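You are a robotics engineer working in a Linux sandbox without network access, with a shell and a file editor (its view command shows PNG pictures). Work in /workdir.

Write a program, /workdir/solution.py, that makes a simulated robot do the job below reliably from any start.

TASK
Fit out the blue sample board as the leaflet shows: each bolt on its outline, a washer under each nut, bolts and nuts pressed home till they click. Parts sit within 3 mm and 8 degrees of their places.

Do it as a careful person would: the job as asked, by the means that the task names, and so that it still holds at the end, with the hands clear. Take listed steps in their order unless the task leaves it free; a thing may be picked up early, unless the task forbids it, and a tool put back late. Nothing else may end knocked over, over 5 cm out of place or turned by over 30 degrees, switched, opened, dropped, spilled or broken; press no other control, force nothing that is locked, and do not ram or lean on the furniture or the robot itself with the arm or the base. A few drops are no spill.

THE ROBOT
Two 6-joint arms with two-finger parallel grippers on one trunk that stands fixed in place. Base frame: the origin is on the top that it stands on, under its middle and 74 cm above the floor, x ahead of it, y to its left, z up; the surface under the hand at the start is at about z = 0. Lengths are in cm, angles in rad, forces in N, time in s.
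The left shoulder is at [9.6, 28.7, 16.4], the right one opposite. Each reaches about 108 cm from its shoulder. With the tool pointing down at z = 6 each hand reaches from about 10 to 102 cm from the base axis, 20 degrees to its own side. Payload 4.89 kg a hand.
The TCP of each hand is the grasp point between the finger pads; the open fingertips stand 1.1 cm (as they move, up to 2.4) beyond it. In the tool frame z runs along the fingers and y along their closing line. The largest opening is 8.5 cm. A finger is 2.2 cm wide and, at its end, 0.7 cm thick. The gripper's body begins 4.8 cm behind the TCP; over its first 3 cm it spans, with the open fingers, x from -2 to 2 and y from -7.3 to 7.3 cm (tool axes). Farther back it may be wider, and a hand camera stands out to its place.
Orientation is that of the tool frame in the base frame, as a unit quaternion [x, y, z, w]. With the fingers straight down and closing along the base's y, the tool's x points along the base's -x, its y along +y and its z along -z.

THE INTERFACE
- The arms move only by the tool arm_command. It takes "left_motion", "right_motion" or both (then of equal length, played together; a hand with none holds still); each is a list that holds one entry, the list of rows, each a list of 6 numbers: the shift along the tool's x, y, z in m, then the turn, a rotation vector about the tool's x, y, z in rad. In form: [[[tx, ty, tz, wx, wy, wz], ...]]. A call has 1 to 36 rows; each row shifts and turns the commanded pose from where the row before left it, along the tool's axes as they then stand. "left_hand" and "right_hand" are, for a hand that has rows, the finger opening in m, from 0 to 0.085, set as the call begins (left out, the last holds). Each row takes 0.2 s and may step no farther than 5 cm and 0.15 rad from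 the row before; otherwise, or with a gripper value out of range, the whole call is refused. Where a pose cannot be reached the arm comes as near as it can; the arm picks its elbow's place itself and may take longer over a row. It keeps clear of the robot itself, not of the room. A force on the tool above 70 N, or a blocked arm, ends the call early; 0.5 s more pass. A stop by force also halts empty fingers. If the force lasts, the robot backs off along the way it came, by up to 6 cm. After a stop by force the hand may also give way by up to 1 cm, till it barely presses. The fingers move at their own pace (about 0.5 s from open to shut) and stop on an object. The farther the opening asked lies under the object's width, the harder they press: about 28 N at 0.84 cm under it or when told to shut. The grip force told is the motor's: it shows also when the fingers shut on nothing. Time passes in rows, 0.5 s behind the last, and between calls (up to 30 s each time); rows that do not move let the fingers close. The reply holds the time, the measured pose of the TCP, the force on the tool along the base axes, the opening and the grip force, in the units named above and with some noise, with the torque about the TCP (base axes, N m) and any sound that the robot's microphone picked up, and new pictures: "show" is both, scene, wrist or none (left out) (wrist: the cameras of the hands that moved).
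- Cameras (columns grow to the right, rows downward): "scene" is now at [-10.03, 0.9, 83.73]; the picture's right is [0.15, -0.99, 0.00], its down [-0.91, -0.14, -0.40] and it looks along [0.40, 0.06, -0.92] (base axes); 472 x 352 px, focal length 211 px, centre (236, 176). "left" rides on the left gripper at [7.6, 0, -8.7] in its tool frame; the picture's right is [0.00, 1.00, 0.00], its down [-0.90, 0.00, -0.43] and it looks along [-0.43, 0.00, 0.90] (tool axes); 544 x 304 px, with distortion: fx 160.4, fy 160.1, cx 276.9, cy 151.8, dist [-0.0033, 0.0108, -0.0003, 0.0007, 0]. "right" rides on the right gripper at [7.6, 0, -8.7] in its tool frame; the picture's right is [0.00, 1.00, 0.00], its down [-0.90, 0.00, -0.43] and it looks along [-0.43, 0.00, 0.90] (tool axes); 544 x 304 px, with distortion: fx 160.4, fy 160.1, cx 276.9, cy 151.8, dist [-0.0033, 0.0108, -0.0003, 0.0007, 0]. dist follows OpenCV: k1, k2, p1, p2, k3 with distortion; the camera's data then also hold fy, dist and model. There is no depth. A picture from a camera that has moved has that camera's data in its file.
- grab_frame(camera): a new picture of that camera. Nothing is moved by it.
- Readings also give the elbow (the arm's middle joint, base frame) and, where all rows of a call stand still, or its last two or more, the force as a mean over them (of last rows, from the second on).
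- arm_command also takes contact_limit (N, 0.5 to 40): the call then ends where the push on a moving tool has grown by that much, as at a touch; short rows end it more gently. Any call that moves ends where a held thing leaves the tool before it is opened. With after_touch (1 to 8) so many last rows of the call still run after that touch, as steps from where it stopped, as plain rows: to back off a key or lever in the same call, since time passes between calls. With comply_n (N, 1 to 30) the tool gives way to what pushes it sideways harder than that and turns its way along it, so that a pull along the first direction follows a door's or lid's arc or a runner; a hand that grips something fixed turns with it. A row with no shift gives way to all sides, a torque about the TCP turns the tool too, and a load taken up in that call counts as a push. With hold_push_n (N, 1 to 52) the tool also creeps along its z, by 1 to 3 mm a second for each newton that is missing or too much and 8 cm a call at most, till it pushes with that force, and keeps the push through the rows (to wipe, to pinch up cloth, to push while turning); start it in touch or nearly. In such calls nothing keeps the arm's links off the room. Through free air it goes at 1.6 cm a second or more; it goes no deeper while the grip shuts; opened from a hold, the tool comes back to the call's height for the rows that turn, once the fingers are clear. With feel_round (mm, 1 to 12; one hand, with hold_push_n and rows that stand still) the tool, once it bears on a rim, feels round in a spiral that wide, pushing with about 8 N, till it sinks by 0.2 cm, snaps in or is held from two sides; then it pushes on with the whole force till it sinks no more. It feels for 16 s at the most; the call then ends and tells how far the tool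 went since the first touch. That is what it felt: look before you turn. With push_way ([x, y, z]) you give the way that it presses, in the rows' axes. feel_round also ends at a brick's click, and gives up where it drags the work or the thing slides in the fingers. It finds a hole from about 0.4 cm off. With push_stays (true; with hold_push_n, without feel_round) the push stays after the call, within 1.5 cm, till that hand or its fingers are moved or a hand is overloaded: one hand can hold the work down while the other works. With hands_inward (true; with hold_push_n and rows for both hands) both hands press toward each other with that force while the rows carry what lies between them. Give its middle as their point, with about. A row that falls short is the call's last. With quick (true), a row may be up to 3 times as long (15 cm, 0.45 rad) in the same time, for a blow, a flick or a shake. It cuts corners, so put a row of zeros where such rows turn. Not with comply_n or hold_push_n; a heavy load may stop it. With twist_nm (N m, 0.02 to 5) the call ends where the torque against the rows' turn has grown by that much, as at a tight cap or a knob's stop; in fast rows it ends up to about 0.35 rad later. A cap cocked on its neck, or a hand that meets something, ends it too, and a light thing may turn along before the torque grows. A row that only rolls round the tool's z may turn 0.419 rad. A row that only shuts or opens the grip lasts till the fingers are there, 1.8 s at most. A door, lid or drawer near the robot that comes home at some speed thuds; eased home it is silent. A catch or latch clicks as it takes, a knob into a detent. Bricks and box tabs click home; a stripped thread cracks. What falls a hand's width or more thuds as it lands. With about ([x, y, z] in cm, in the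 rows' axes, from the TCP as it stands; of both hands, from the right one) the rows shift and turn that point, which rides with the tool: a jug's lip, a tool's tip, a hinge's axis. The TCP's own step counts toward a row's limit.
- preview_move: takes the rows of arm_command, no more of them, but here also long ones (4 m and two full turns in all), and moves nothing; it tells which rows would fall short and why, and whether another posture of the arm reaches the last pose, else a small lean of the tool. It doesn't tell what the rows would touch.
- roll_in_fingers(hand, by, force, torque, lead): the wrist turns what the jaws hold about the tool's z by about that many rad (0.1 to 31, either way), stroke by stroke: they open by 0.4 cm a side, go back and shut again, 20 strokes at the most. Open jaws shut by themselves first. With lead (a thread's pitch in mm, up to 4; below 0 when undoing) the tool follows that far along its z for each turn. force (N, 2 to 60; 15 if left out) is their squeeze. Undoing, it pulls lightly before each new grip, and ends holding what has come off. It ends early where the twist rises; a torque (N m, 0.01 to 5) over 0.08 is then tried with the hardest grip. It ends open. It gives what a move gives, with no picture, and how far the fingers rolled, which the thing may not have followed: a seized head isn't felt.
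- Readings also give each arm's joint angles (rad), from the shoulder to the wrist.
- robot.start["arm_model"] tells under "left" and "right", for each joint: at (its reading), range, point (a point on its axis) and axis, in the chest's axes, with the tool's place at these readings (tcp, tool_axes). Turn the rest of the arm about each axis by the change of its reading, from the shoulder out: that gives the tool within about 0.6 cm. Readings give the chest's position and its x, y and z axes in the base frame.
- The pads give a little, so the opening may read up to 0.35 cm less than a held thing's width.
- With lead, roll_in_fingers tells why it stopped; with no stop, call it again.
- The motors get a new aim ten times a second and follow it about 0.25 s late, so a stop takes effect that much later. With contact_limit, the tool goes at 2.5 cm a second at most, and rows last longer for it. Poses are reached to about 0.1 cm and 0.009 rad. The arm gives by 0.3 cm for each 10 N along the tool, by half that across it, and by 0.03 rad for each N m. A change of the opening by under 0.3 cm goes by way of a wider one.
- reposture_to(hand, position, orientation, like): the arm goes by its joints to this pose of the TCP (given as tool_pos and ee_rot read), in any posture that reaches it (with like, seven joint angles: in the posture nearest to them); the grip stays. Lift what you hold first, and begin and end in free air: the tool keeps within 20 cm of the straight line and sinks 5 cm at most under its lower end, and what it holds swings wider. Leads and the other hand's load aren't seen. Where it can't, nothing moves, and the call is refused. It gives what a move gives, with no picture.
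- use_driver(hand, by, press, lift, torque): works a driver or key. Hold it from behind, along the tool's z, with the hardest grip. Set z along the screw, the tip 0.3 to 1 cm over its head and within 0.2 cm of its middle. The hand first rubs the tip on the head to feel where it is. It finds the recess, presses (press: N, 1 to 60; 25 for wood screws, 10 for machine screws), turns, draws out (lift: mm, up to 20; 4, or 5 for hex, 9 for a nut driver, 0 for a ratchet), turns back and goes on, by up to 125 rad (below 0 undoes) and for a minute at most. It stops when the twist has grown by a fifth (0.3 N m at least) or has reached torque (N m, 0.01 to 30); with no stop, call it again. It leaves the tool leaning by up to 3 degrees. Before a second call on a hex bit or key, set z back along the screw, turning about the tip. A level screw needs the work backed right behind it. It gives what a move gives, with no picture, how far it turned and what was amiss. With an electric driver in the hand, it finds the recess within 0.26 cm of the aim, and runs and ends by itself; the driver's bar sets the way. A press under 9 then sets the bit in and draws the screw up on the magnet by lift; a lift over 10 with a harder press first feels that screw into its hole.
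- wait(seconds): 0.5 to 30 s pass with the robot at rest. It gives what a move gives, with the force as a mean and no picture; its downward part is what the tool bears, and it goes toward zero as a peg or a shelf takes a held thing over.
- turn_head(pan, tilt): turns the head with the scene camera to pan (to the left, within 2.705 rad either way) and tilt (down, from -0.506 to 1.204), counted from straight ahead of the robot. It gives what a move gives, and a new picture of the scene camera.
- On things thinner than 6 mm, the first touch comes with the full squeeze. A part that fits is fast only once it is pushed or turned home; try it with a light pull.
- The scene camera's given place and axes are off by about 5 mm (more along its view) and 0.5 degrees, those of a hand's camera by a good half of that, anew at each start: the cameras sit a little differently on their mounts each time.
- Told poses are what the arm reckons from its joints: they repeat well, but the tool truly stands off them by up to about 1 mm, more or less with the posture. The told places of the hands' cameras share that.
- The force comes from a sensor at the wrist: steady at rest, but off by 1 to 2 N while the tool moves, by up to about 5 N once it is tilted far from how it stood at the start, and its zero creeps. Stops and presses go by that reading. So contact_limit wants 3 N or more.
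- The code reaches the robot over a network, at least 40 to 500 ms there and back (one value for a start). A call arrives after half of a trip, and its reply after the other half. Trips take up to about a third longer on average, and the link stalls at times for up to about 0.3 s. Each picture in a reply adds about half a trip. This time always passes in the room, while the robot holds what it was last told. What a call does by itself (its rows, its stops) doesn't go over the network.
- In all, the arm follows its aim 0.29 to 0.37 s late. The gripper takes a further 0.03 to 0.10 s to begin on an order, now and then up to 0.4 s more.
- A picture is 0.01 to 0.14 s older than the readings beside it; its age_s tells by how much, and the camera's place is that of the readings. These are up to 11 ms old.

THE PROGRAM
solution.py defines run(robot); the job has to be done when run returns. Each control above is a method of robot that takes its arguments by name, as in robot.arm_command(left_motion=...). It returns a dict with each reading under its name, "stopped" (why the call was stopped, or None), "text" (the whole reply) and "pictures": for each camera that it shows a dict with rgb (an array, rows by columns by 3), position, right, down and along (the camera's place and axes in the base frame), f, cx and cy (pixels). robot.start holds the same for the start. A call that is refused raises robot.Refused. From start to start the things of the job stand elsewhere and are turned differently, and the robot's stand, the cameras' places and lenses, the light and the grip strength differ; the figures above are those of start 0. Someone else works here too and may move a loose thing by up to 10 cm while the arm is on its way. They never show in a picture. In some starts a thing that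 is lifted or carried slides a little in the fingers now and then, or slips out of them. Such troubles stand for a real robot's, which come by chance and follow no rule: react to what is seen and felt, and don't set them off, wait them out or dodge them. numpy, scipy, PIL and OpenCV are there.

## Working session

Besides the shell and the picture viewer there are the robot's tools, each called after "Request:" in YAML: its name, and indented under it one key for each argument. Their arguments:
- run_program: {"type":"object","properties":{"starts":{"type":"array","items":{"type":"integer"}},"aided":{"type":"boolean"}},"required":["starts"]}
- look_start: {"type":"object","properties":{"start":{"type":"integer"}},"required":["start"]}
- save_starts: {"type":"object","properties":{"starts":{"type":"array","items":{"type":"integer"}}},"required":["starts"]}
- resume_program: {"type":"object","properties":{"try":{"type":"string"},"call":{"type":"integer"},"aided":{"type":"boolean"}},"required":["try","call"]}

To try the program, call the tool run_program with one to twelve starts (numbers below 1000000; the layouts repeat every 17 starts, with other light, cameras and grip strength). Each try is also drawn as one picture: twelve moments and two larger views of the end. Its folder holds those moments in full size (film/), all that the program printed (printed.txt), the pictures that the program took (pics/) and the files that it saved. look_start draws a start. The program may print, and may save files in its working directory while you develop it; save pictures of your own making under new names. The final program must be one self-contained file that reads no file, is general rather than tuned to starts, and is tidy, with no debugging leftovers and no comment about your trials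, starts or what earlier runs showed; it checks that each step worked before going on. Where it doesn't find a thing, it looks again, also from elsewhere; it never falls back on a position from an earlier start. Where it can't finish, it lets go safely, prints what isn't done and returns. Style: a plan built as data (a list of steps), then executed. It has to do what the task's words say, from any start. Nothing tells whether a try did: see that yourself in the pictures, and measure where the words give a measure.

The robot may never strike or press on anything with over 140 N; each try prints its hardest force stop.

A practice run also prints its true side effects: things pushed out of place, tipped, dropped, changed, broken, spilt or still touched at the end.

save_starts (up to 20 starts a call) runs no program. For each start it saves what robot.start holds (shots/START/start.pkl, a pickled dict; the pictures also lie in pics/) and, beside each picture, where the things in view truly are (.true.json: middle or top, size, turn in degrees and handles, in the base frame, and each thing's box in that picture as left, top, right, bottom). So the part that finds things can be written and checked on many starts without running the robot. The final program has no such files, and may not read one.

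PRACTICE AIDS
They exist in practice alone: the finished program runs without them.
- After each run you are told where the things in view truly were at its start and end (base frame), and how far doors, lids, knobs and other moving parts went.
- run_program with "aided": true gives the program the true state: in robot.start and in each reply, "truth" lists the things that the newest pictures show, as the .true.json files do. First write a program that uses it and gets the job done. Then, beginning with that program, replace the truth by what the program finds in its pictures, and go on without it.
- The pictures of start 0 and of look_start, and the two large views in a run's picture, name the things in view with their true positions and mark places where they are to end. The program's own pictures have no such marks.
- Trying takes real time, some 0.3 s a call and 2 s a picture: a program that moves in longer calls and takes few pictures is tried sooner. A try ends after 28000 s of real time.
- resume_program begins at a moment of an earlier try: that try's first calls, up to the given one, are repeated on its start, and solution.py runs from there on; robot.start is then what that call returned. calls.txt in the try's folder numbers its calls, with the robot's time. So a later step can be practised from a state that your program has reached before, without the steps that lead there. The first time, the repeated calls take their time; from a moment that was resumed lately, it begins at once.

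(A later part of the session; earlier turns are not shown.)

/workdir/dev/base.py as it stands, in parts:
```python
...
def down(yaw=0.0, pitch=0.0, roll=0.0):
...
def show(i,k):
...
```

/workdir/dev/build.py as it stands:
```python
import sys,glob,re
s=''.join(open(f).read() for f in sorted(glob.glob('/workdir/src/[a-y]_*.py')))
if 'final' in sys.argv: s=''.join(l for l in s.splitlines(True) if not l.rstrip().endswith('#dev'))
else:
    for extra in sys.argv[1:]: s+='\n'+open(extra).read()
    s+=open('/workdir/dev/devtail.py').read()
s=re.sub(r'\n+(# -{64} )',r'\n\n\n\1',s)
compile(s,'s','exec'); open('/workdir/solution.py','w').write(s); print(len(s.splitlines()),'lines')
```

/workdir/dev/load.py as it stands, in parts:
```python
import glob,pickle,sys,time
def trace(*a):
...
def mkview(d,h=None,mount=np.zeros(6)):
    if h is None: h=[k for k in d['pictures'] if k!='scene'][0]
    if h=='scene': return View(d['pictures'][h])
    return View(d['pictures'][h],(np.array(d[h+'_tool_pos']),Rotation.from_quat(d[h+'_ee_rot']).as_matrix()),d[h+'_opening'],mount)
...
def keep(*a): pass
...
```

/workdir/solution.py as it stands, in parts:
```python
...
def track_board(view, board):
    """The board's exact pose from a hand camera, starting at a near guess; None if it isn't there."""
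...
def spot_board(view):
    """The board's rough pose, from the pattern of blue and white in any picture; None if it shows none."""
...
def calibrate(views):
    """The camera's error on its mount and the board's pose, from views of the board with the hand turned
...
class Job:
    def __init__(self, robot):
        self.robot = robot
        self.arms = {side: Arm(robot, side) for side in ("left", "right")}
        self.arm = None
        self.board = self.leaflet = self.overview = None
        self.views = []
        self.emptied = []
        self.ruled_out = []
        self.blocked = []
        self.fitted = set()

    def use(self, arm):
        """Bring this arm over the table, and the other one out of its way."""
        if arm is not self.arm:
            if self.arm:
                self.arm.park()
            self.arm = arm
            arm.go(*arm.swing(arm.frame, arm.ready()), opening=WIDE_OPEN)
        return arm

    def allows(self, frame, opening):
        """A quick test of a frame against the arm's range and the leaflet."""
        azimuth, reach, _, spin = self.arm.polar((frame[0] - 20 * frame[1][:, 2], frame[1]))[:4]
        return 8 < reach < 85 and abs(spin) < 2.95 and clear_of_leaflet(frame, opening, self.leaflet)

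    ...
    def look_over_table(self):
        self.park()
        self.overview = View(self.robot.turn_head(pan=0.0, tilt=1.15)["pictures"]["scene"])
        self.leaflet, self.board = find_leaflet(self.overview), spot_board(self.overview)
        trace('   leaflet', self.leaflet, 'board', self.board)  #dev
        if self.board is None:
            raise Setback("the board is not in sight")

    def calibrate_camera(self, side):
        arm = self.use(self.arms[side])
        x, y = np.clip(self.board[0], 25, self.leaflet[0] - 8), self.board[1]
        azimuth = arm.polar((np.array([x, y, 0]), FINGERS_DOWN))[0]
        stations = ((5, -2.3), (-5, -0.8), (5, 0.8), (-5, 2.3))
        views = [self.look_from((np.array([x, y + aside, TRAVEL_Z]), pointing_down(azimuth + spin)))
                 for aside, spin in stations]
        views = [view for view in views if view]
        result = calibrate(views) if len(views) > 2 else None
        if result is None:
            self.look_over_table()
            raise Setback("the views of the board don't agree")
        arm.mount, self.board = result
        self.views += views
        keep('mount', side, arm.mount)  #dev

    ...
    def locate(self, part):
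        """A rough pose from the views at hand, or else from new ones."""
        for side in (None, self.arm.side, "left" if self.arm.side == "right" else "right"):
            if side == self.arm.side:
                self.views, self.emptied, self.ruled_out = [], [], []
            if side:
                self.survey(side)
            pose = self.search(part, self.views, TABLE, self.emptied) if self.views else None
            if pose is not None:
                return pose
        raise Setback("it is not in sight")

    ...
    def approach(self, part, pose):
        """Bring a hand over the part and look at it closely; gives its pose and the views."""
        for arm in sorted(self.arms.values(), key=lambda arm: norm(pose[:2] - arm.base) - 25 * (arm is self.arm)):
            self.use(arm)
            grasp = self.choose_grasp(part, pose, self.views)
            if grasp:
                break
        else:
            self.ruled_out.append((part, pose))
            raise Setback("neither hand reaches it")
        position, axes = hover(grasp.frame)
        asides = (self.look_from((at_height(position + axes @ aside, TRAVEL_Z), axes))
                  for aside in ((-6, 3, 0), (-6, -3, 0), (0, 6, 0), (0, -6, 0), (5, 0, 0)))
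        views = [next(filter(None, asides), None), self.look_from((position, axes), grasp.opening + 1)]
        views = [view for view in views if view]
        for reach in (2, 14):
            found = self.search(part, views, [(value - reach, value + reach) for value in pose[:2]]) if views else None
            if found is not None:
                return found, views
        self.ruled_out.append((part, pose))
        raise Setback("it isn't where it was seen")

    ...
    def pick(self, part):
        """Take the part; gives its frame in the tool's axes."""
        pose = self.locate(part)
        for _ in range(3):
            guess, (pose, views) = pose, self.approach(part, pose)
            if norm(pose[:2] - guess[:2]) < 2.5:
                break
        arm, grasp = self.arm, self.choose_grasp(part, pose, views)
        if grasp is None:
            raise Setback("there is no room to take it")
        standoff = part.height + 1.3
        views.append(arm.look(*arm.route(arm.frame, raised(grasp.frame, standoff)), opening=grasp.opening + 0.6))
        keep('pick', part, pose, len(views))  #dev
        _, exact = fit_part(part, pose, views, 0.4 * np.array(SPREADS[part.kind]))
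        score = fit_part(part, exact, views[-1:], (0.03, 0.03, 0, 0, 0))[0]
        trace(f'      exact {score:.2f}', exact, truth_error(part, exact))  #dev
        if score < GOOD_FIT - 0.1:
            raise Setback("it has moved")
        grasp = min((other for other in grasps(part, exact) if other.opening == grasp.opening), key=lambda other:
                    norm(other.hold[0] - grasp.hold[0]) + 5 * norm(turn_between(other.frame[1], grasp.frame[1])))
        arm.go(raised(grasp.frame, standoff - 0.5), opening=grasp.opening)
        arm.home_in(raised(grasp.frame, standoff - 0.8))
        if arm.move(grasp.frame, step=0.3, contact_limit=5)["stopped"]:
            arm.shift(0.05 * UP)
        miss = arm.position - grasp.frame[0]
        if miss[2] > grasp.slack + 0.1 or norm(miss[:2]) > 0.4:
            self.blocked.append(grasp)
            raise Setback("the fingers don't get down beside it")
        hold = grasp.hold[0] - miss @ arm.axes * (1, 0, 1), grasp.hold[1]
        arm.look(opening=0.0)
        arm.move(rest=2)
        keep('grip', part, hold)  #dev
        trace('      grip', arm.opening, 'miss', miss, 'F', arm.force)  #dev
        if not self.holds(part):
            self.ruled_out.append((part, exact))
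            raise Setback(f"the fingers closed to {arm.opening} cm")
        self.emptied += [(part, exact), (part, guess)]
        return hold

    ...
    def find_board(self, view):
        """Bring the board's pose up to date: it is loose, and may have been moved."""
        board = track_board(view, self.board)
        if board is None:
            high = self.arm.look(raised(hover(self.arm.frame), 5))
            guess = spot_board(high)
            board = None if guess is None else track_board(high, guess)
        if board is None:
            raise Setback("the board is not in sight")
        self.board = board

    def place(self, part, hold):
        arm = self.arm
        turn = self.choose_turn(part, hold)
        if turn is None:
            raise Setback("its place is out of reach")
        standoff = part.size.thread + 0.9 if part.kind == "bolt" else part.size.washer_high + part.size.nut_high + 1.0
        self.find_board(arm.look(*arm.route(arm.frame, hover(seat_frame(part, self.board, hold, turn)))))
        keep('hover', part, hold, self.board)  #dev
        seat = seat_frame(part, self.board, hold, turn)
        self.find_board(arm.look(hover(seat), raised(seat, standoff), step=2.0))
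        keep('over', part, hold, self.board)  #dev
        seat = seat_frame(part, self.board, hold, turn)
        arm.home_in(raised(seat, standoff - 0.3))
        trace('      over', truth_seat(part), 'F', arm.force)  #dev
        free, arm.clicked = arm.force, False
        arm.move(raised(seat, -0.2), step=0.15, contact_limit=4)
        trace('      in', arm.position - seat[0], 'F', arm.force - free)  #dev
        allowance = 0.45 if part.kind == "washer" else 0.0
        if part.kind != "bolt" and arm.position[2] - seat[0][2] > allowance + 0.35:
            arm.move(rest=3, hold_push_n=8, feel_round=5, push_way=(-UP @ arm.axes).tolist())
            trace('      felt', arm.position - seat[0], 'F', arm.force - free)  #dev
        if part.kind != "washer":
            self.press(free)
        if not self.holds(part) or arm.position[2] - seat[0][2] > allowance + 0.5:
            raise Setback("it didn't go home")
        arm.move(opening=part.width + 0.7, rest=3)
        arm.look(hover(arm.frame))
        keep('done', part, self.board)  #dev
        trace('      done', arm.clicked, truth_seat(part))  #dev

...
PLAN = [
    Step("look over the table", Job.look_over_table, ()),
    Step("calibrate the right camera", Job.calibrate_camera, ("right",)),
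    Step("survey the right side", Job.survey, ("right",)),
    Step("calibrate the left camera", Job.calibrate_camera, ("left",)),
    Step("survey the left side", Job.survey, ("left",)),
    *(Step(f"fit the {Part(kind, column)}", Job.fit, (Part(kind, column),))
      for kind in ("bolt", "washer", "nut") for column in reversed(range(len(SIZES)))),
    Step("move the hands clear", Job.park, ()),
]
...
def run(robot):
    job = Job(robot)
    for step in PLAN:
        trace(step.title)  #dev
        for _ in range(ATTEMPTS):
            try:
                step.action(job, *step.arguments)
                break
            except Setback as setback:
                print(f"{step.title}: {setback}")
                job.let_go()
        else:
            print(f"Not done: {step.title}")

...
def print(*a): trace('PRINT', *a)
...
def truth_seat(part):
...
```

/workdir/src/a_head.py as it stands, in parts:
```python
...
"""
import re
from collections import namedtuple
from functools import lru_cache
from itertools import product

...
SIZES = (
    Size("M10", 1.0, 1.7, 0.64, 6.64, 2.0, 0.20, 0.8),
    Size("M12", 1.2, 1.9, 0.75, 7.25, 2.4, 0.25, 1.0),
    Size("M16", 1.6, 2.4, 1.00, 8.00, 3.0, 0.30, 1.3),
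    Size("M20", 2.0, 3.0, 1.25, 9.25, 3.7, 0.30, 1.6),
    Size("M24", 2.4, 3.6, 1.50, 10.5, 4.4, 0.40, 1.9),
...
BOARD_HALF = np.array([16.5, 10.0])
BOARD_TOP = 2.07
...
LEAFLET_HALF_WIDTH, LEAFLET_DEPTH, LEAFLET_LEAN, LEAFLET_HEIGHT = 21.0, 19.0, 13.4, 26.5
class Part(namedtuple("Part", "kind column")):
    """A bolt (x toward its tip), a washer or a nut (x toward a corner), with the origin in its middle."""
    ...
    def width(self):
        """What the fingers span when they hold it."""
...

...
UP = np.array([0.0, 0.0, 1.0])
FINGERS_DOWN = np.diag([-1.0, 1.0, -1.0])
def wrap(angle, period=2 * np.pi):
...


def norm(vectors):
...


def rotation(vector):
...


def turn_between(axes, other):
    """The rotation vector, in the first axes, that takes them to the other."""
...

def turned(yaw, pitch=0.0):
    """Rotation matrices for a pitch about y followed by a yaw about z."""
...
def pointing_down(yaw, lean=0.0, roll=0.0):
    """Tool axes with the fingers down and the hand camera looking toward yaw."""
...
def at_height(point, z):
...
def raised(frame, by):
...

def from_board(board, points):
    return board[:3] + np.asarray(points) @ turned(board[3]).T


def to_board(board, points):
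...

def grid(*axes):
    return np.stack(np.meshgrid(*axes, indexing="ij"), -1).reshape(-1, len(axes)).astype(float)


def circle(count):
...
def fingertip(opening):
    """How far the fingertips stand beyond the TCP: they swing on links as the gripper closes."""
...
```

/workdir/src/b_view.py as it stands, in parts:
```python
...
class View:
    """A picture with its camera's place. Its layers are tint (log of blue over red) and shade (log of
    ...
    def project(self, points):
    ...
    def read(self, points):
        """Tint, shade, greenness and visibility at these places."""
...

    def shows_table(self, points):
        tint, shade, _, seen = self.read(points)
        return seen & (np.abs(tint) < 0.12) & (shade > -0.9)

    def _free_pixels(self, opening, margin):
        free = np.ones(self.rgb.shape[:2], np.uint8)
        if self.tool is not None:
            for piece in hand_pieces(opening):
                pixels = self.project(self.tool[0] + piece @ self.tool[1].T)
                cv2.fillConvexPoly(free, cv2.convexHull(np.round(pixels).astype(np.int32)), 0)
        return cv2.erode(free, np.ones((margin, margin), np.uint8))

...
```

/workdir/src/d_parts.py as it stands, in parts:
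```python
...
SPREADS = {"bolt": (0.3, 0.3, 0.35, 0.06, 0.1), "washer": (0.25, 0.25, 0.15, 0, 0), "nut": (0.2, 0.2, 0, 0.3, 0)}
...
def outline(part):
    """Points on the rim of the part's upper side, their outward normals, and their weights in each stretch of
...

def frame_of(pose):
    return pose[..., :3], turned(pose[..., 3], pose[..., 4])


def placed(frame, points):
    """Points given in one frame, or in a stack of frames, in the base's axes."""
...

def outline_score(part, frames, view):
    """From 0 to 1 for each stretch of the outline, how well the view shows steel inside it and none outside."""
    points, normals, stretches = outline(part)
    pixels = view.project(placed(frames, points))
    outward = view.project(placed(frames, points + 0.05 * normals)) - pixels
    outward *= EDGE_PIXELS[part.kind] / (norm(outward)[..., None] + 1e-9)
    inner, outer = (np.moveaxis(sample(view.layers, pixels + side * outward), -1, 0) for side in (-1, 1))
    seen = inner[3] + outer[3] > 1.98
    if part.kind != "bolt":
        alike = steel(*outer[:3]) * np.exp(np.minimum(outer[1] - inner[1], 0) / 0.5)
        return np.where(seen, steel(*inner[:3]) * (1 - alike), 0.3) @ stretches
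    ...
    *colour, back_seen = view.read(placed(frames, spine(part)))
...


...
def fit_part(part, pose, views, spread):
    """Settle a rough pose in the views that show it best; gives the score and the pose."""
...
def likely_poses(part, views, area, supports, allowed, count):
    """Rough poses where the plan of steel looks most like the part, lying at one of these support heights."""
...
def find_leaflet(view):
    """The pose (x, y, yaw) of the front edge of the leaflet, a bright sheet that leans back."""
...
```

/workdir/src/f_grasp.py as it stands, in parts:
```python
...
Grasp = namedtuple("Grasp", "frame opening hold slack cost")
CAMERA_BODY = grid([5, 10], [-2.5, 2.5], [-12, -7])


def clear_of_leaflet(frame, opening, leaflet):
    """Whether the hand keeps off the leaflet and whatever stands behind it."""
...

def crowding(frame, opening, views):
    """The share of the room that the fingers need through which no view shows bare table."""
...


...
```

View /workdir/v/a.png

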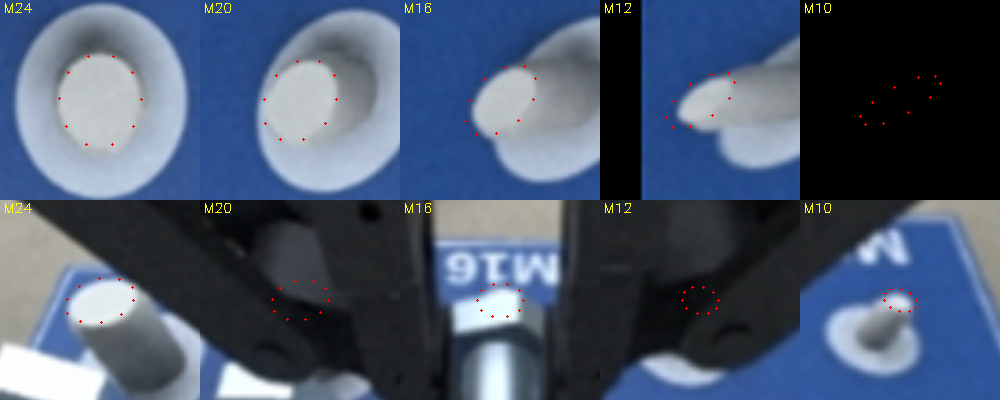

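```bash
cd /workdir && cp -r src dev/src_old && cat > src/e_arm.py <<'E'
# ---------------------------------------------------------------- moving an arm

WIDE_OPEN = 8.5
LIFT_Z, TRAVEL_Z, SURVEY_Z, PARK_Z = 8.0, 11.5, 16.0, 42.0
ARM_OFFSET = 13.33
EASY_REACH = (23.0, 84.0)
STIFFNESS = np.array([67.0, 67.0, 33.0])


class Setback(Exception):
    """A step did not work, and is to be begun again."""


class Link:
    """The robot, with an ear on every reply: it counts the parts that click home, less those that pop out again."""

    def __init__(self, robot):
        self.robot = robot
        self.clicks = 0

    def call(self, control, **arguments):
        try:
            reply = getattr(self.robot, control)(**arguments)
        except self.robot.Refused as refusal:
            raise Setback(f"the robot refused: {refusal}") from refusal
        heard = str(reply.get("heard", ""))
        self.clicks += heard.count("snap") + heard.count("click") - heard.count("pop")
        return reply


def lifted(frame):
    return raised(frame, max(LIFT_Z - frame[0][2], 0))


def hover(frame):
    """The frame lifted off the table, then drawn back along the fingers to the height of travel."""
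    position, axes = lifted(frame)
    return position + axes[:, 2] / axes[2, 2] * max(TRAVEL_Z - position[2], 0), axes


class Arm:
    def __init__(self, link, side):
        self.link, self.side = link, side
        self.sign = 1 if side == "left" else -1
        self.base = np.array([6.0, 42.0 * self.sign])
        self.mount = np.zeros(6)
        self.fence = np.inf
        self._note(link.robot.start)

    def _note(self, reply):
        self.position = np.array(reply[f"{self.side}_tool_pos"], float)
        self.axes = Rotation.from_quat(reply[f"{self.side}_ee_rot"]).as_matrix()
        self.force = np.array(reply[f"{self.side}_force"], float)
        self.opening = reply[f"{self.side}_opening"]

    @property
    def frame(self):
        return self.position, self.axes

    def polar(self, frame):
        """A frame as the arm's azimuth, reach and height, and the hand's spin, lean and roll."""
        offset = frame[0][:2] - self.base
        reach = np.sqrt(max(offset @ offset - ARM_OFFSET ** 2, 1.0))
        azimuth = wrap(np.arctan2(offset[1], offset[0]) + self.sign * np.arctan2(ARM_OFFSET, reach))
        yaw = 2 * np.arctan2(*Rotation.from_matrix(frame[1] @ FINGERS_DOWN).as_quat()[2:])
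        roll, lean, _ = turn_between(pointing_down(yaw), frame[1])
        return np.array([azimuth, reach, frame[0][2], wrap(yaw - azimuth), lean, roll])

    def from_polar(self, azimuth, reach, z, spin=0.0, lean=0.0, roll=0.0):
        position = at_height(self.base, z) + turned(azimuth) @ (reach, -self.sign * ARM_OFFSET, 0)
        return position, pointing_down(azimuth + spin, lean, roll)

    def over(self, point, z, spin=0.0):
        """An upright frame over this point, spun from the way that the arm reaches out."""
        position = at_height(point, z)
        return position, pointing_down(self.polar((position, FINGERS_DOWN))[0] + spin)

    def strain(self, point):
        """How awkward it is for this arm to work at this point of the table."""
        reach = self.polar(self.over(point, 0))[1]
        return abs(reach - np.clip(reach, *EASY_REACH)) + 0.02 * reach

    def freed(self, frame):
        """The nearest frame where the hand can turn freely: off the arm's base, the camera post and the fence."""
        azimuth, reach, *rest = self.polar(frame)
        position, axes = self.from_polar(azimuth, max(reach, 28), *rest)
        position[0] = np.clip(position[0], 20 if abs(position[1]) < 28 else -np.inf, self.fence)
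        return position, axes

    def swing(self, start, goal):
        """Frames on a way round the arm's own base, on which the wrist doesn't wind up."""
        first = self.polar(start)
        change = self.polar(goal) - first
        count = int(max(abs(change[0]) / 0.25, abs(change[3]) / 0.8)) + 1
        return [self.freed(self.from_polar(*(first + change * k / count))) for k in range(1, count)] + [goal]

    def route(self, goal):
        """Frames on a way up, across and down."""
        start, end = hover(self.frame), hover(goal)
        near = norm(start[0] - end[0]) < 14 and norm(turn_between(start[1], end[1])) < 0.5
        near &= abs(self.polar(start)[3] - self.polar(end)[3]) < np.pi
        across = [] if near else [self.freed(start), *self.swing(self.freed(start), self.freed(end))]
        return [lifted(self.frame), start, *across, end, lifted(goal), goal]

    def _rows(self, frames, step, turn):
        rows, (position, axes) = [], self.frame
        for target, target_axes in frames:
            shift, spin = target - position, turn_between(axes, target_axes)
            count = int(np.ceil(max(norm(shift) / step, norm(spin) / turn) - 1e-6))
            for _ in range(count):
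                rows.append(np.append(shift @ axes / count / 100, spin / count).tolist())
                axes = axes @ rotation(spin / count)
            position = target
        return rows

    def reaches(self, goal):
        """Whether the arm can take the route to this frame, with a little room to spare on the way down."""
        way = self.route(goal)
        way[-3:] = [(position + side, axes) for position, axes in way[-3:] for side in circle(4)]
        reply = self.link.call("preview_move", **{f"{self.side}_motion": [self._rows(way, 100, 2.0)[:36]]})
        return "would fall short" not in reply["text"]

    def move(self, *frames, opening=None, step=4.5, rest=0, **options):
        """Go through these frames, then rest for so many rows; gives the last reply."""
        rows = self._rows(frames, step, 0.145) + [[0.0] * 6] * rest or [[0.0] * 6]
        if opening is not None:
            options[f"{self.side}_hand"] = float(min(opening, WIDE_OPEN)) / 100
        while True:
            options[f"{self.side}_motion"], rows = [rows[:36]], rows[36:]
            reply = self.link.call("arm_command", **options)
            self._note(reply)
            if reply["stopped"] or not rows:
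                return reply

    def go(self, *frames, **options):
        """A move that has to arrive."""
        if self.move(*frames, **options)["stopped"]:
            raise Setback(f"the {self.side} arm was stopped")
        if norm(self.position - frames[-1][0]) > 0.8 or norm(turn_between(self.axes, frames[-1][1])) > 0.1:
            raise Setback(f"the {self.side} arm fell short")

    def travel(self, goal):
        """Take the route to this frame, feeling the way wherever the hand is low enough to meet things."""
        way = self.route(goal)
        first = 2 if self.position[2] < TRAVEL_Z - 0.5 else 0
        if first:
            self.go(*way[:first], contact_limit=12)
        if goal[0][2] < TRAVEL_Z - 0.5:
            self.go(*way[first:-2])
            self.go(*way[-2:], contact_limit=8)
        else:
            self.go(*way[first:])

    def shift(self, by, **options):
        return self.move((self.position + by, self.axes), **options)

    def lower(self, frame, limit=4):
        """Go gently toward this frame; tells whether something stopped the hand."""
        return bool(self.move(frame, step=0.2, contact_limit=limit)["stopped"])

    def home_in(self, frame):
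        for _ in range(3):
            self.go(frame, step=1.0, rest=1)
            if norm((self.position - frame[0])[:2]) < 0.04:
                break

    def grip(self, opening):
        self.move(opening=opening, rest=3)

    def look(self):
        picture = self.move(rest=1, show="wrist")["pictures"][self.side]
        return View(picture, self.frame, self.opening, self.mount)

    def back_off(self):
        """Get up and into the open as far as possible, whatever went wrong."""
        for onward in (lifted, hover, self.freed, hover):
            self.move(onward(self.frame), contact_limit=15)

    def unpark(self):
        self.go(*self.swing(self.frame, self._ready()))

    def park(self):
        """Swing round to the back, where the shoulder and the elbow leave the table to the other arm."""
        parked = self.from_polar(2.85 * self.sign, 44, PARK_Z)
        if self.position[2] < PARK_Z - 1:
            self.travel(self._ready())
        if norm(self.position - parked[0]) > 1:
            self.go(*self.swing(self.frame, parked))

    def _ready(self):
        return self.from_polar(0.0, 32, PARK_Z)
E
python3 - <<'E'
import re
p='/workdir/src/f_grasp.py'; s=open(p).read()
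a=s.index('def crowding'); 
s=s[:a]+'''def crowding(frame, opening, views, on_board):
    """The share of the room that the fingers need through which no view shows bare ground."""
    y, z = opening / 2, fingertip(opening)
    points = placed(frame, np.array([(x, side * (y + out), z - up) for x in (-1.2, 0, 1.2) for side in (-1, 1)
                                     for out, up in ((0.2, 0.2), (0.9, 0.2), (1.5, 1.8), (3.0, 4.5))]))
    return 1 - np.any([view.shows_ground(points, on_board) for view in views], 0).mean()


def waist(part):
    """Where along a bolt its shank is free, both in the rest and in the board's clips."""
    return part.size.head + 2.8 - part.size.length / 2 if part.kind == "bolt" else 0.0


def hold_at(along, beyond, turn, lean):
    """The frame, in the tool's axes, of a part whose point along its x lies so far beyond the TCP."""
    axes = pointing_down(turn, lean).T
    return beyond * UP - along * axes[:, 0], axes


def grasps(part, pose, floor):
    """Ways to take the part: as deep in the fingers as the floor under it, and later the board, allow."""
    size, (centre, axes) = part.size, frame_of(pose)
    rolls, shifts = (0,), (0,)
    if part.kind == "bolt":
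        turns, deepest, least = (0, np.pi), min(part.seat[2] - 0.3, 1.1), 0.25
        rolls, shifts = (0, 0.25, -0.25), (0, -0.7, 0.3 * (size.length - size.head) - 1.2)
    elif part.kind == "washer":
        turns, deepest, least = np.arange(12) * np.pi / 6, part.height / 2 + WASHER_FALL, -0.05
    else:
        turns, deepest, least = np.arange(6) * np.pi / 3, part.height / 2 - 0.15, 0.25 - part.height / 2
    for turn, lean, roll, shift, margin in product(turns, LEANS, rolls, shifts, (1.1, 0.5)):
        opening, along = part.width + margin, waist(part) + shift
        tool = axes @ rotation([roll, 0, 0]) @ pointing_down(turn, lean)
        corner = 1.1 * abs(tool[2, 0]) + (opening / 2 + 0.7) * abs(tool[2, 1])
        depth = min((centre[2] - floor - 0.1 - corner) / -tool[2, 2], (deepest - 1.1 * abs(np.sin(lean))) / np.cos(lean))
        slack = depth + 0.5 * abs(lean) - least
        if slack >= 0 and tool[2, 2] < -0.7:
            beyond = fingertip(part.width) - depth
            position = centre + along * axes[:, 0] - beyond * tool[:, 2]
            hold = hold_at(along, beyond, turn if part.kind == "bolt" else 0, lean)
            cost = 5 * abs(lean) + 5 * abs(roll) + 0.4 * (shift != 0) - 0.6 * margin
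            yield Grasp((position, tool), opening, hold, slack, cost)


def touches(part):
    """Holds in which the fingertips rest on top of the part."""
    return [hold_at(waist(part), fingertip(0) + part.height / 2 / np.cos(lean) + 1.1 * abs(np.tan(lean)), turn, lean)
            for lean in LEANS[:5] for turn in (0, np.pi)]


def seat_turns(part):
    """The turns about the upright in which the part may be set; at 0 and pi the fingers keep farthest off the bolts."""
    return (0,) if part.kind == "bolt" else np.arange(6) * np.pi / 3


def seat_frame(part, board, hold, turn):
    """Where the tool is when the part that it holds sits in its place."""
    axes = turned(board[3] + np.pi / 2 + turn) @ hold[1].T
    return from_board(board, part.seat) - axes @ hold[0], axes
'''
s=s.replace('''CAMERA_BODY = grid([5, 10], [-2.5, 2.5], [-12, -7])
''','''CAMERA_BODY = grid([5, 10], [-2.5, 2.5], [-12, -7])
LEANS = (0, 0.2, -0.2, 0.4, -0.4, 0.6, -0.6)
WASHER_FALL = 0.5
''')
open(p,'w').write(s)
p='/workdir/src/b_view.py'; s=open(p).read()
s=s.replace('''    def shows_table(self, points):
        tint, shade, _, seen = self.read(points)
        return seen & (np.abs(tint) < 0.12) & (shade > -0.9)
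''','''    def shows_ground(self, points, on_board):
        """Whether the bare board, or else the bare table, shows at these places."""
        tint, shade, _, seen = self.read(points)
        return seen & (tint > 0.9 if on_board else (np.abs(tint) < 0.12) & (shade > -0.9))

    def erase(self, points):
        """Paint table over a thing that has been taken away."""
        mask = np.zeros(self.rgb.shape[:2], np.uint8)
        self._fill(mask, points, 1)
        self.layers[cv2.dilate(mask, None) > 0, :3] = 0

    def _fill(self, mask, points, value):
        cv2.fillConvexPoly(mask, cv2.convexHull(np.round(self.project(points)).astype(np.int32)), value)
''')
s=s.replace('''                pixels = self.project(self.tool[0] + piece @ self.tool[1].T)
                cv2.fillConvexPoly(free, cv2.convexHull(np.round(pixels).astype(np.int32)), 0)
''','''                self._fill(free, placed(self.tool, piece), 0)
''')
open(p,'w').write(s)
p='/workdir/src/d_parts.py'; s=open(p).read()
a=s.index('def frame_of'); b=s.index('def outline_score'); mv=s[a:b]; open(p,'w').write(s[:a]+s[b:])
p='/workdir/src/a_head.py'; s=open(p).read()
s=s.replace('def from_board',mv+'def from_board').replace('import re\n','').replace('from itertools import product','from itertools import groupby, islice, product').replace('from functools import lru_cache','from contextlib import suppress\nfrom functools import lru_cache')
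s=s.replace('''def grid(''','''def over_board(board, point):
    return bool(np.all(np.abs(to_board(board, point[:3])[:2]) < BOARD_HALF))


def grid(''')
open(p,'w').write(s)
E
sed -i 's/^import glob,pickle,sys,time/import glob,pickle,sys,time,re/' dev/load.py
cat > src/g_job.py <<'E'
# ---------------------------------------------------------------- the job

TABLE = ((-6, 63), (-56, 69))
SUPPORTS = {"bolt": (0.0, 1.7), "washer": (0.0, 2.6), "nut": (0.0,)}
GOOD_FIT = {"bolt": 0.6, "washer": 0.68, "nut": 0.55}
LENIENCY = 0.13
# x, y, z, yaw and lean of the left hand as it surveys its side of the table
STATIONS = ((12, 14, 12, -2.8, 0), (27, 36, 16, 0, 0.4), (42, 50, 16, 0, 0.2), (44, 24, 16, 0, 0))

Sighting = namedtuple("Sighting", "score pose views")


def square(middle, reach):
    return [(value - reach, value + reach) for value in middle[:2]]


class Job:
    def __init__(self, robot):
        self.link = Link(robot)
        self.arms = {side: Arm(self.link, side) for side in ("left", "right")}
        self.arm = None             # the arm at work; the other is parked
        self.board = None
        self.leaflet = None
        self.surveys = [[]]         # lists of views, each of one state of the table
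        self.doubts = []            # (part, pose) where a part was sought in vain
        self.failed_grasps = []
        self.strays = {}            # part: where it was lost
        self.carried = None         # (part, the frame from which it was taken)
        self.fitted = []

    def use(self, arm):
        """Bring this arm over the table, and the other one out of its way."""
        if arm is not self.arm:
            if self.arm:
                self.arm.park()
            self.arm = arm
            arm.unpark()
        return arm

    def arms_for(self, *points):
        return sorted(self.arms.values(), key=lambda arm: sum(map(arm.strain, points)) - (arm is self.arm))

    def allows(self, frame, opening):
        """A quick test of a frame against the arm's range and the leaflet."""
        _, reach, _, spin, _, _ = self.arm.polar((frame[0] - 20 * frame[1][:, 2], frame[1]))
        return 10 < reach < 90 and abs(spin) < 2.95 and clear_of_leaflet(frame, opening, self.leaflet)

    def look_from(self, frames):
        """Views from those of these frames that the hand can go to."""
        for frame in frames:
            if clear_of_leaflet(frame, self.arm.opening, self.leaflet) and self.arm.reaches(frame):
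                self.arm.travel(frame)
                yield self.arm.look()

    # ------------------------------------------------------------ getting to know the table

    def look_over_table(self):
        for arm in self.arms.values():
            arm.park()
        self.arm = None
        for pan, tilt in ((0.0, 1.15), (0.25, 1.0), (-0.25, 1.0)):
            view = View(self.link.call("turn_head", pan=pan, tilt=tilt)["pictures"]["scene"])
            board = spot_board(view)
            if board is not None:
                self.board, self.leaflet = board, find_leaflet(view)
                trace('   leaflet', self.leaflet, 'board', self.board)  #dev
                for arm in self.arms.values():
                    arm.fence = self.leaflet[0] - 5
                return
        raise Setback("the board is not in sight")

    def calibrate_camera(self, side):
        arm = self.use(self.arms[side])
        x, y = np.clip(self.board[0], 25, self.leaflet[0] - 8), self.board[1]
        views = list(self.look_from(arm.over((x, y + aside), TRAVEL_Z, spin)
                                    for aside, spin in ((5, -2.3), (-5, -0.8), (5, 0.8), (-5, 2.3))))
        result = calibrate(views) if len(views) > 2 else None
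        if result is None:
            self.look_over_table()
            raise Setback("the views of the board don't agree")
        arm.mount, self.board = result
        self.surveys[-1] += views
        keep('mount', side, arm.mount)  #dev

    def survey(self, side):
        arm = self.use(self.arms[side])
        arm.grip(WIDE_OPEN)
        self.surveys[-1] += self.look_from((np.array([x, arm.sign * y, z], float), pointing_down(arm.sign * yaw, lean))
                                           for x, y, z, yaw, lean in STATIONS)

    def look_round(self, point):
        arm = self.arm
        arm.grip(WIDE_OPEN)
        self.surveys[-1] += self.look_from(arm.freed(arm.over(point, SURVEY_Z, spin)) for spin in (-2.1, 0, 2.1))

    def find_board(self):
        """Bring the board's pose up to date: it is loose, and may have been moved."""
        board = track_board(self.arm.look(), self.board)
        if board is None:
            frames = (self.arm.freed(self.arm.over(self.board, SURVEY_Z, spin)) for spin in (0, 1.5, -1.5))
            guesses = ((view, spot_board(view)) for view in self.look_from(frames))
            found = (track_board(view, guess) for view, guess in guesses if guess is not None)
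            board = next((board for board in found if board is not None), None)
        if board is None:
            raise Setback("the board is not in sight")
        self.board = board

    # ------------------------------------------------------------ finding a part

    def rivals(self, part):
        """The loose parts that might be taken for this one."""
        others = (Part(kind, column) for kind in SUPPORTS for column in range(len(SIZES)))
        return [other for other in others if other != part and other not in self.fitted
                and (other.kind == "bolt") == (part.kind == "bolt")
                and abs(np.log(other.width / part.width)) < (0.3 if other.kind == part.kind else 0.1)]

    def may_lie_at(self, part, pose):
        if over_board(self.board, pose):
            return part in self.strays and pose[2] > BOARD_TOP
        depth, across, _ = (pose[:3] - self.leaflet) @ turned(self.leaflet[2])
        return (norm(pose[:2]) > 4.5 and all(norm(pose[:2] - arm.base) > 7.5 for arm in self.arms.values())
                and depth < (0.5 if abs(across) < LEAFLET_HALF_WIDTH - 0.5 else LEAFLET_DEPTH))

    def search(self, part, views, area, doubts=()):
        """The likeliest place of the part in these views; one that is in doubt, or suits another part better,
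        counts less."""
        supports = SUPPORTS[part.kind] + (BOARD_TOP,) * (part in self.strays)
        poses = likely_poses(part, views, area, supports, lambda pose: self.may_lie_at(part, pose), 6) if views else []
        best = Sighting(GOOD_FIT[part.kind] - LENIENCY, None, views)
        for score, pose in sorted((settle(part, pose, views) for pose in poses), key=lambda fit: -fit[0]):
            doubt = 0.2 * sum(other == part and norm(pose[:2] - spot[:2]) < 1.5 for other, spot in doubts)
            if score - doubt > best.score:
                rival = max((settle(other, pose + np.append((other.lying_z - part.lying_z) * UP, (0, 0)), views)[0]
                             for other in self.rivals(part)), default=0)
                trace(f'      candidate {score:.2f} rival {rival:.2f} doubt {doubt:.1f}', pose, truth_error(part, pose))  #dev
                score -= doubt + 2 * max(rival - score, 0)
                if score > best.score:
                    best = Sighting(score, pose, views)
        return best

    def sightings(self, part):
        """What the surveys at hand show of the part, and after that what new ones show."""
        if part not in self.strays:
            yield max((self.search(part, views, TABLE, self.doubts) for views in self.surveys), key=lambda s: s.score)
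        self.surveys.append([])
        if part in self.strays:
            self.look_round(self.strays[part])
            keep('stray', part, self.strays[part], len(self.surveys[-1]), self.board, [tuple(p) for p in self.fitted], self.leaflet)  #dev
            yield self.search(part, self.surveys[-1], square(self.strays[part], 25), self.doubts)
        for arm in self.arms_for():
            self.survey(arm.side)
            yield self.search(part, self.surveys[-1], TABLE, self.doubts)

    def locate(self, part):
        """The first convincing sighting; of a lost part, a weak one is followed only when there is no better."""
        weak = []
        for sighting in self.sightings(part):
            if sighting.pose is not None:
                if part not in self.strays or sighting.score > GOOD_FIT[part.kind]:
                    return sighting
                weak.append(sighting)
        if not weak:
            raise Setback("it is not in sight")
        return max(weak, key=lambda sighting: sighting.score)

    def approach(self, part, sighting):
        """Bring a hand over the place where the part was seen, and look for it closely from two sides."""
        pose = sighting.pose
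        self.doubts.append((part, pose))
        for arm in self.arms_for(pose, from_board(self.board, part.seat)):
            self.use(arm).grip(part.width + 1.7)
            grasp = self.choose_grasp(part, sighting)
            if grasp:
                break
        else:
            raise Setback("neither hand reaches it")
        position, axes = hover(grasp.frame)
        asides = ((-4, 6, 0), (-4, -6, 0), (0, 0, 0), (-6, 0, 0), (5, 0, 0))
        views = list(islice(self.look_from((at_height(position + axes @ aside, TRAVEL_Z), axes) for aside in asides), 2))
        found = self.search(part, views, square(pose, 2))
        if found.score > GOOD_FIT[part.kind]:
            self.doubts.pop()
            return found
        found = self.search(part, views, square(pose, 15), self.doubts[:-1])
        if found.pose is None:
            self.strays.setdefault(part, pose)
            raise Setback("it isn't where it was seen")
        return found

    # ------------------------------------------------------------ taking a part

    def floor_under(self, pose):
        return BOARD_TOP if over_board(self.board, pose) else 0.0

    def choose_grasp(self, part, sighting):
        """The best grasp with which the arm at work can both take the part and set it; None if there is none."""
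        arm, pose, floor = self.arm, sighting.pose, self.floor_under(sighting.pose)
        near = norm((arm.position - pose[:3])[:2]) < 12

        def cost(grasp):
            turning = norm(turn_between(arm.axes, grasp.frame[1])) if near else abs(arm.polar(grasp.frame)[3])
            failures = sum(norm(grasp.frame[0] - other.frame[0]) < 0.4 and grasp.opening >= other.opening
                           and norm(turn_between(grasp.frame[1], other.frame[1])) < 0.15 for other in self.failed_grasps)
            return (grasp.cost + 0.2 * turning + 3 * failures
                    + 4 * crowding(grasp.frame, grasp.opening, sighting.views, floor > 0))

        out_of_reach = []
        for grasp in sorted((grasp for grasp in grasps(part, pose, floor) if self.allows(*grasp[:2])), key=cost):
            if not any(np.allclose(grasp.frame[1], axes) for axes in out_of_reach):
                if arm.reaches(grasp.frame) and self.choose_setting(part, [grasp.hold]):
                    trace('      grasp', arm.side, round(cost(grasp), 2), arm.polar(grasp.frame), round(grasp.opening, 2), grasp.hold[0], len(out_of_reach))  #dev
                    return grasp
                out_of_reach.append(grasp.frame[1])
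        return None

    def pick(self, part):
        """Take the part; gives its frame in the tool's axes."""
        sighting = self.locate(part)
        for _ in range(3):
            earlier, sighting = sighting, self.approach(part, sighting)
            if norm(sighting.pose[:2] - earlier.pose[:2]) < 2.5:
                break
        arm, grasp = self.arm, self.choose_grasp(part, sighting)
        if grasp is None:
            raise Setback("there is no room to take it")
        self.failed_grasps.append(grasp)
        standoff = part.height + 1.5
        arm.travel(raised(grasp.frame, standoff))
        view = arm.look()
        keep('pick', part, sighting.pose, len(sighting.views) + 1)  #dev
        _, pose = fit_part(part, sighting.pose, sighting.views + [view], 0.4 * np.array(SPREADS[part.kind]))
        score, _ = fit_part(part, pose, [view], (0.03, 0.03, 0, 0, 0))
        trace(f'      exact {score:.2f}', pose, truth_error(part, pose))  #dev
        if score < 0.6 * GOOD_FIT[part.kind]:
            raise Setback("it has moved")
        grasp = min((other for other in grasps(part, pose, self.floor_under(pose)) if other.opening == grasp.opening),
                    key=lambda other: norm(other.hold[0] - grasp.hold[0]) + 5 * norm(turn_between(other.frame[1], arm.axes)),
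                    default=grasp)
        hold = self.close_on(grasp, standoff - 0.6)
        keep('grip', part, hold)  #dev
        if not self.spans(part):
            if any(self.spans(other) for other in self.rivals(part)):
                self.doubts.append((part, pose))
            raise Setback(f"the fingers closed to {arm.opening} cm")
        self.failed_grasps.pop()
        self.carried = part, arm.frame
        self.doubts = [doubt for doubt in self.doubts if doubt[0] != part]
        rim = placed(frame_of(pose), outline(part)[0])
        for views in self.surveys:
            for view in views:
                view.erase(np.vstack([rim, rim - 0.7 * part.height * UP]))
        return hold

    def close_on(self, grasp, standoff):
        """Go down round the part and shut the fingers; gives the hold that results."""
        arm = self.arm
        arm.grip(grasp.opening)
        arm.home_in(raised(grasp.frame, standoff))
        if arm.lower(grasp.frame, 5):
            arm.shift(0.05 * UP)
        miss = arm.position - grasp.frame[0]
        if miss[2] > grasp.slack + 0.1 or norm(miss[:2]) > 0.4:
            raise Setback("the fingers don't get down beside it")
        arm.grip(0.0)
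        arm.look()  #dev
        arm.move(rest=2)
        trace('      grip', arm.opening, 'miss', miss, 'F', arm.force)  #dev
        return grasp.hold[0] - miss @ arm.axes * (1, 0, 1), grasp.hold[1]

    def spans(self, part):
        """Whether the fingers have closed on something of just this part's width."""
        return -0.05 * part.width - 0.07 < self.arm.opening - part.width < 0.08

    def holds(self, part):
        return self.arm.opening > part.width - 0.4

    # ------------------------------------------------------------ setting a part

    def choose_setting(self, part, holds):
        """The easiest of these holds, with a turn on the board, in which the arm reaches the part's place."""
        def cost(setting):
            _, _, _, spin, lean, _ = self.arm.polar(seat_frame(part, self.board, *setting))
            return abs(spin) + 5 * abs(np.sin(setting[1])) + 40 * abs(lean)

        for setting in sorted(product(holds, seat_turns(part)), key=cost):
            frame = seat_frame(part, self.board, *setting)
            if self.allows(frame, part.width + 1) and self.arm.reaches(frame):
                return setting
        return None

    def line_up(self, part, setting, standoff):
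        """Come down to just over the part's place, watching the board; gives the tool's frame at that place."""
        for _ in range(3):
            self.arm.travel(hover(seat_frame(part, self.board, *setting)))
            self.find_board()
            aim = seat_frame(part, self.board, *setting)
            self.arm.travel(raised(aim, standoff + 0.4))
            self.find_board()
            seat = seat_frame(part, self.board, *setting)
            if norm(seat[0] - aim[0]) < 0.5 and norm(self.arm.position - seat[0]) < standoff + 1:
                self.arm.home_in(raised(seat, standoff))
                return seat
        raise Setback("the board doesn't stay in sight")

    def press(self, unloaded, clicks, most):
        """Push down step by step, giving way sideways, till there is a further click or the push has grown to the
        most; then ease off."""
        arm = self.arm
        for _ in range(14):
            load = arm.force - unloaded
            trace('      press', arm.position, load, self.link.clicks - clicks)  #dev
            if self.link.clicks > clicks or load[2] > most:
                break
            arm.shift(np.append(np.clip(0.7 * load[:2] / STIFFNESS[:2], -0.1, 0.1), -0.15), rest=2)
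        arm.shift(0.7 * (arm.force - unloaded - 6 * UP) / STIFFNESS, rest=2)
        trace('      eased', arm.force - unloaded, self.link.clicks - clicks)  #dev

    def place(self, part, hold):
        """Set the part that the hand holds in its place, and let go of it."""
        arm, size, setting = self.arm, part.size, self.choose_setting(part, [hold])
        if setting is None:
            raise Setback("its place is out of reach")
        seat = self.line_up(part, setting, 0.9 + (size.thread if part.kind == "bolt" else size.washer_high + size.nut_high))
        keep('over', part, hold, self.board)  #dev
        trace('      over', truth_seat(part), 'F', arm.force)  #dev
        if not self.holds(part):
            raise Setback("it has left the fingers")
        unloaded, clicks = arm.force, self.link.clicks
        highest = seat[0][2] + (WASHER_FALL + 0.45 if part.kind == "washer" else 0.7)
        arm.lower(raised(seat, -0.2))
        trace('      in', arm.position - seat[0], 'F', arm.force - unloaded)  #dev
        if part.kind != "bolt" and arm.position[2] > highest:
            arm.move(rest=3, hold_push_n=8, feel_round=5, push_way=(-UP @ arm.axes).tolist())
            trace('      felt', arm.position - seat[0], 'F', arm.force - unloaded)  #dev
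        if part.kind != "washer" and self.holds(part):
            self.press(unloaded, clicks, 25)
        if self.link.clicks <= clicks and (not self.holds(part) or arm.position[2] > highest):
            raise Setback("it didn't go home")
        arm.grip(part.width + 0.7)
        self.carried = None
        self.strays.pop(part, None)
        self.fitted.append(part)
        arm.travel(hover(arm.frame))
        arm.look()  #dev
        keep('done', part, self.board)  #dev
        trace('      done', self.link.clicks - clicks, truth_seat(part))  #dev
        for _ in range(2):
            if part.kind != "washer" and self.link.clicks <= clicks:
                self.press_home(part)

    def press_home(self, part):
        """Press a part that lies in its place with the fingertips: a bolt on its shank, a nut on both sides of its peg."""
        for arm in self.arms_for(from_board(self.board, part.seat)):
            self.use(arm).grip(0.0 if part.kind == "bolt" else part.size.thread + 0.1)
            setting = self.choose_setting(part, touches(part))
            if setting:
                break
        else:
            raise Setback(f"neither hand reaches the {part}")
        seat = self.line_up(part, setting, 1.0)
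        unloaded, clicks = arm.force, self.link.clicks
        arm.lower(raised(seat, -0.2))
        trace('      touch', part, arm.position - seat[0], 'F', arm.force - unloaded)  #dev
        self.press(unloaded, clicks, 10)
        arm.travel(hover(arm.frame))
        trace('      repressed', self.link.clicks - clicks, truth_seat(part))  #dev

    def fit(self, part):
        if part.kind == "nut" and Part("washer", part.column) not in self.fitted:
            raise Setback("its washer is missing")
        if part not in self.fitted:
            self.place(part, self.pick(part))

    def count_clicks(self):
        """Press the bolts and nuts on the board once more, for as long as fewer have clicked than are there."""
        parts = [part for part in self.fitted if part.kind != "washer"]
        for part in parts:
            if self.link.clicks < len(parts):
                self.press_home(part)
        trace('      clicks', self.link.clicks, 'of', len(parts))  #dev
        if self.link.clicks < len(parts):
            raise Setback(f"{self.link.clicks} of {len(parts)} have clicked")

    def stand_clear(self):
        arm = self.arm
        arm.travel(arm.freed(arm.over(self.board, 25)))
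        arm.grip(WIDE_OPEN)
        arm.look()  #dev
        trace('      END', *(f'\n           END {part} {truth_seat(part)}' for part in self.fitted))  #dev

    def recover(self):
        """After a setback: put down what the hand holds, where it came from if that can be done, and back off."""
        arm = self.arm
        if arm is None:
            return
        if self.carried:
            part, origin = self.carried
            arm.move(rest=3)
            with suppress(Setback):
                if self.holds(part):
                    arm.back_off()
                    arm.travel(raised(origin, 1.5))
            if self.holds(part):
                arm.lower((at_height(arm.position, 2), arm.axes), 5)
            self.carried, self.strays[part] = None, arm.position
            trace('      LOST', part, arm.position, arm.opening)  #dev
        arm.grip(arm.opening + 0.6)
        arm.back_off()


# ---------------------------------------------------------------- the plan

Step = namedtuple("Step", "stage title action arguments", defaults=[()])


def fitting(kind):
    parts = [Part(kind, column) for column in reversed(range(len(SIZES)))]
    return [Step(kind, f"fit the {part}", Job.fit, (part,)) for part in parts]


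PLAN = [
    Step("overview", "look over the table", Job.look_over_table),
    Step("survey", "calibrate the right camera", Job.calibrate_camera, ("right",)),
    Step("survey", "survey the right side", Job.survey, ("right",)),
    Step("survey", "calibrate the left camera", Job.calibrate_camera, ("left",)),
    Step("survey", "survey the left side", Job.survey, ("left",)),
    *fitting("bolt"),
    Step("bolt", "see that all bolts have clicked", Job.count_clicks),
    *fitting("washer"),
    *fitting("nut"),
    Step("check", "see that all bolts and nuts have clicked", Job.count_clicks),
    Step("end", "move the hands clear", Job.stand_clear),
]
VITAL_STAGES = ("overview", "survey")
ATTEMPTS, PASSES = 4, 2


def attempt(job, step):
    """Try a step a few times; tells whether it worked."""
    trace(step.title)  #dev
    for _ in range(ATTEMPTS):
        try:
            step.action(job, *step.arguments)
            return True
        except Setback as setback:
            print(f"{step.title}: {setback}")
            with suppress(Setback):
                job.recover()
    return False


def run(robot):
    """Work through the plan stage by stage; a step that fails gets another turn at the end of its stage."""
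    job, undone = Job(robot), []
    for _, steps in groupby(PLAN, key=lambda step: step.stage):
        pending = list(steps)
        if not any(step.stage in VITAL_STAGES for step in undone):
            for _ in range(PASSES):
                pending = [step for step in pending if not attempt(job, step)]
        undone += pending
    for step in undone:
        print(f"Not done: {step.title}")
    if not undone:
        print("The board is fitted out.")
E
cat >> dev/load.py <<'E'
def truth_error(*a): return ''
E
python3 dev/build.py; python3 -m pyflakes solution.py 2>&1 | head
```

```text
1353 lines
python3.13: No module named pyflakes
```

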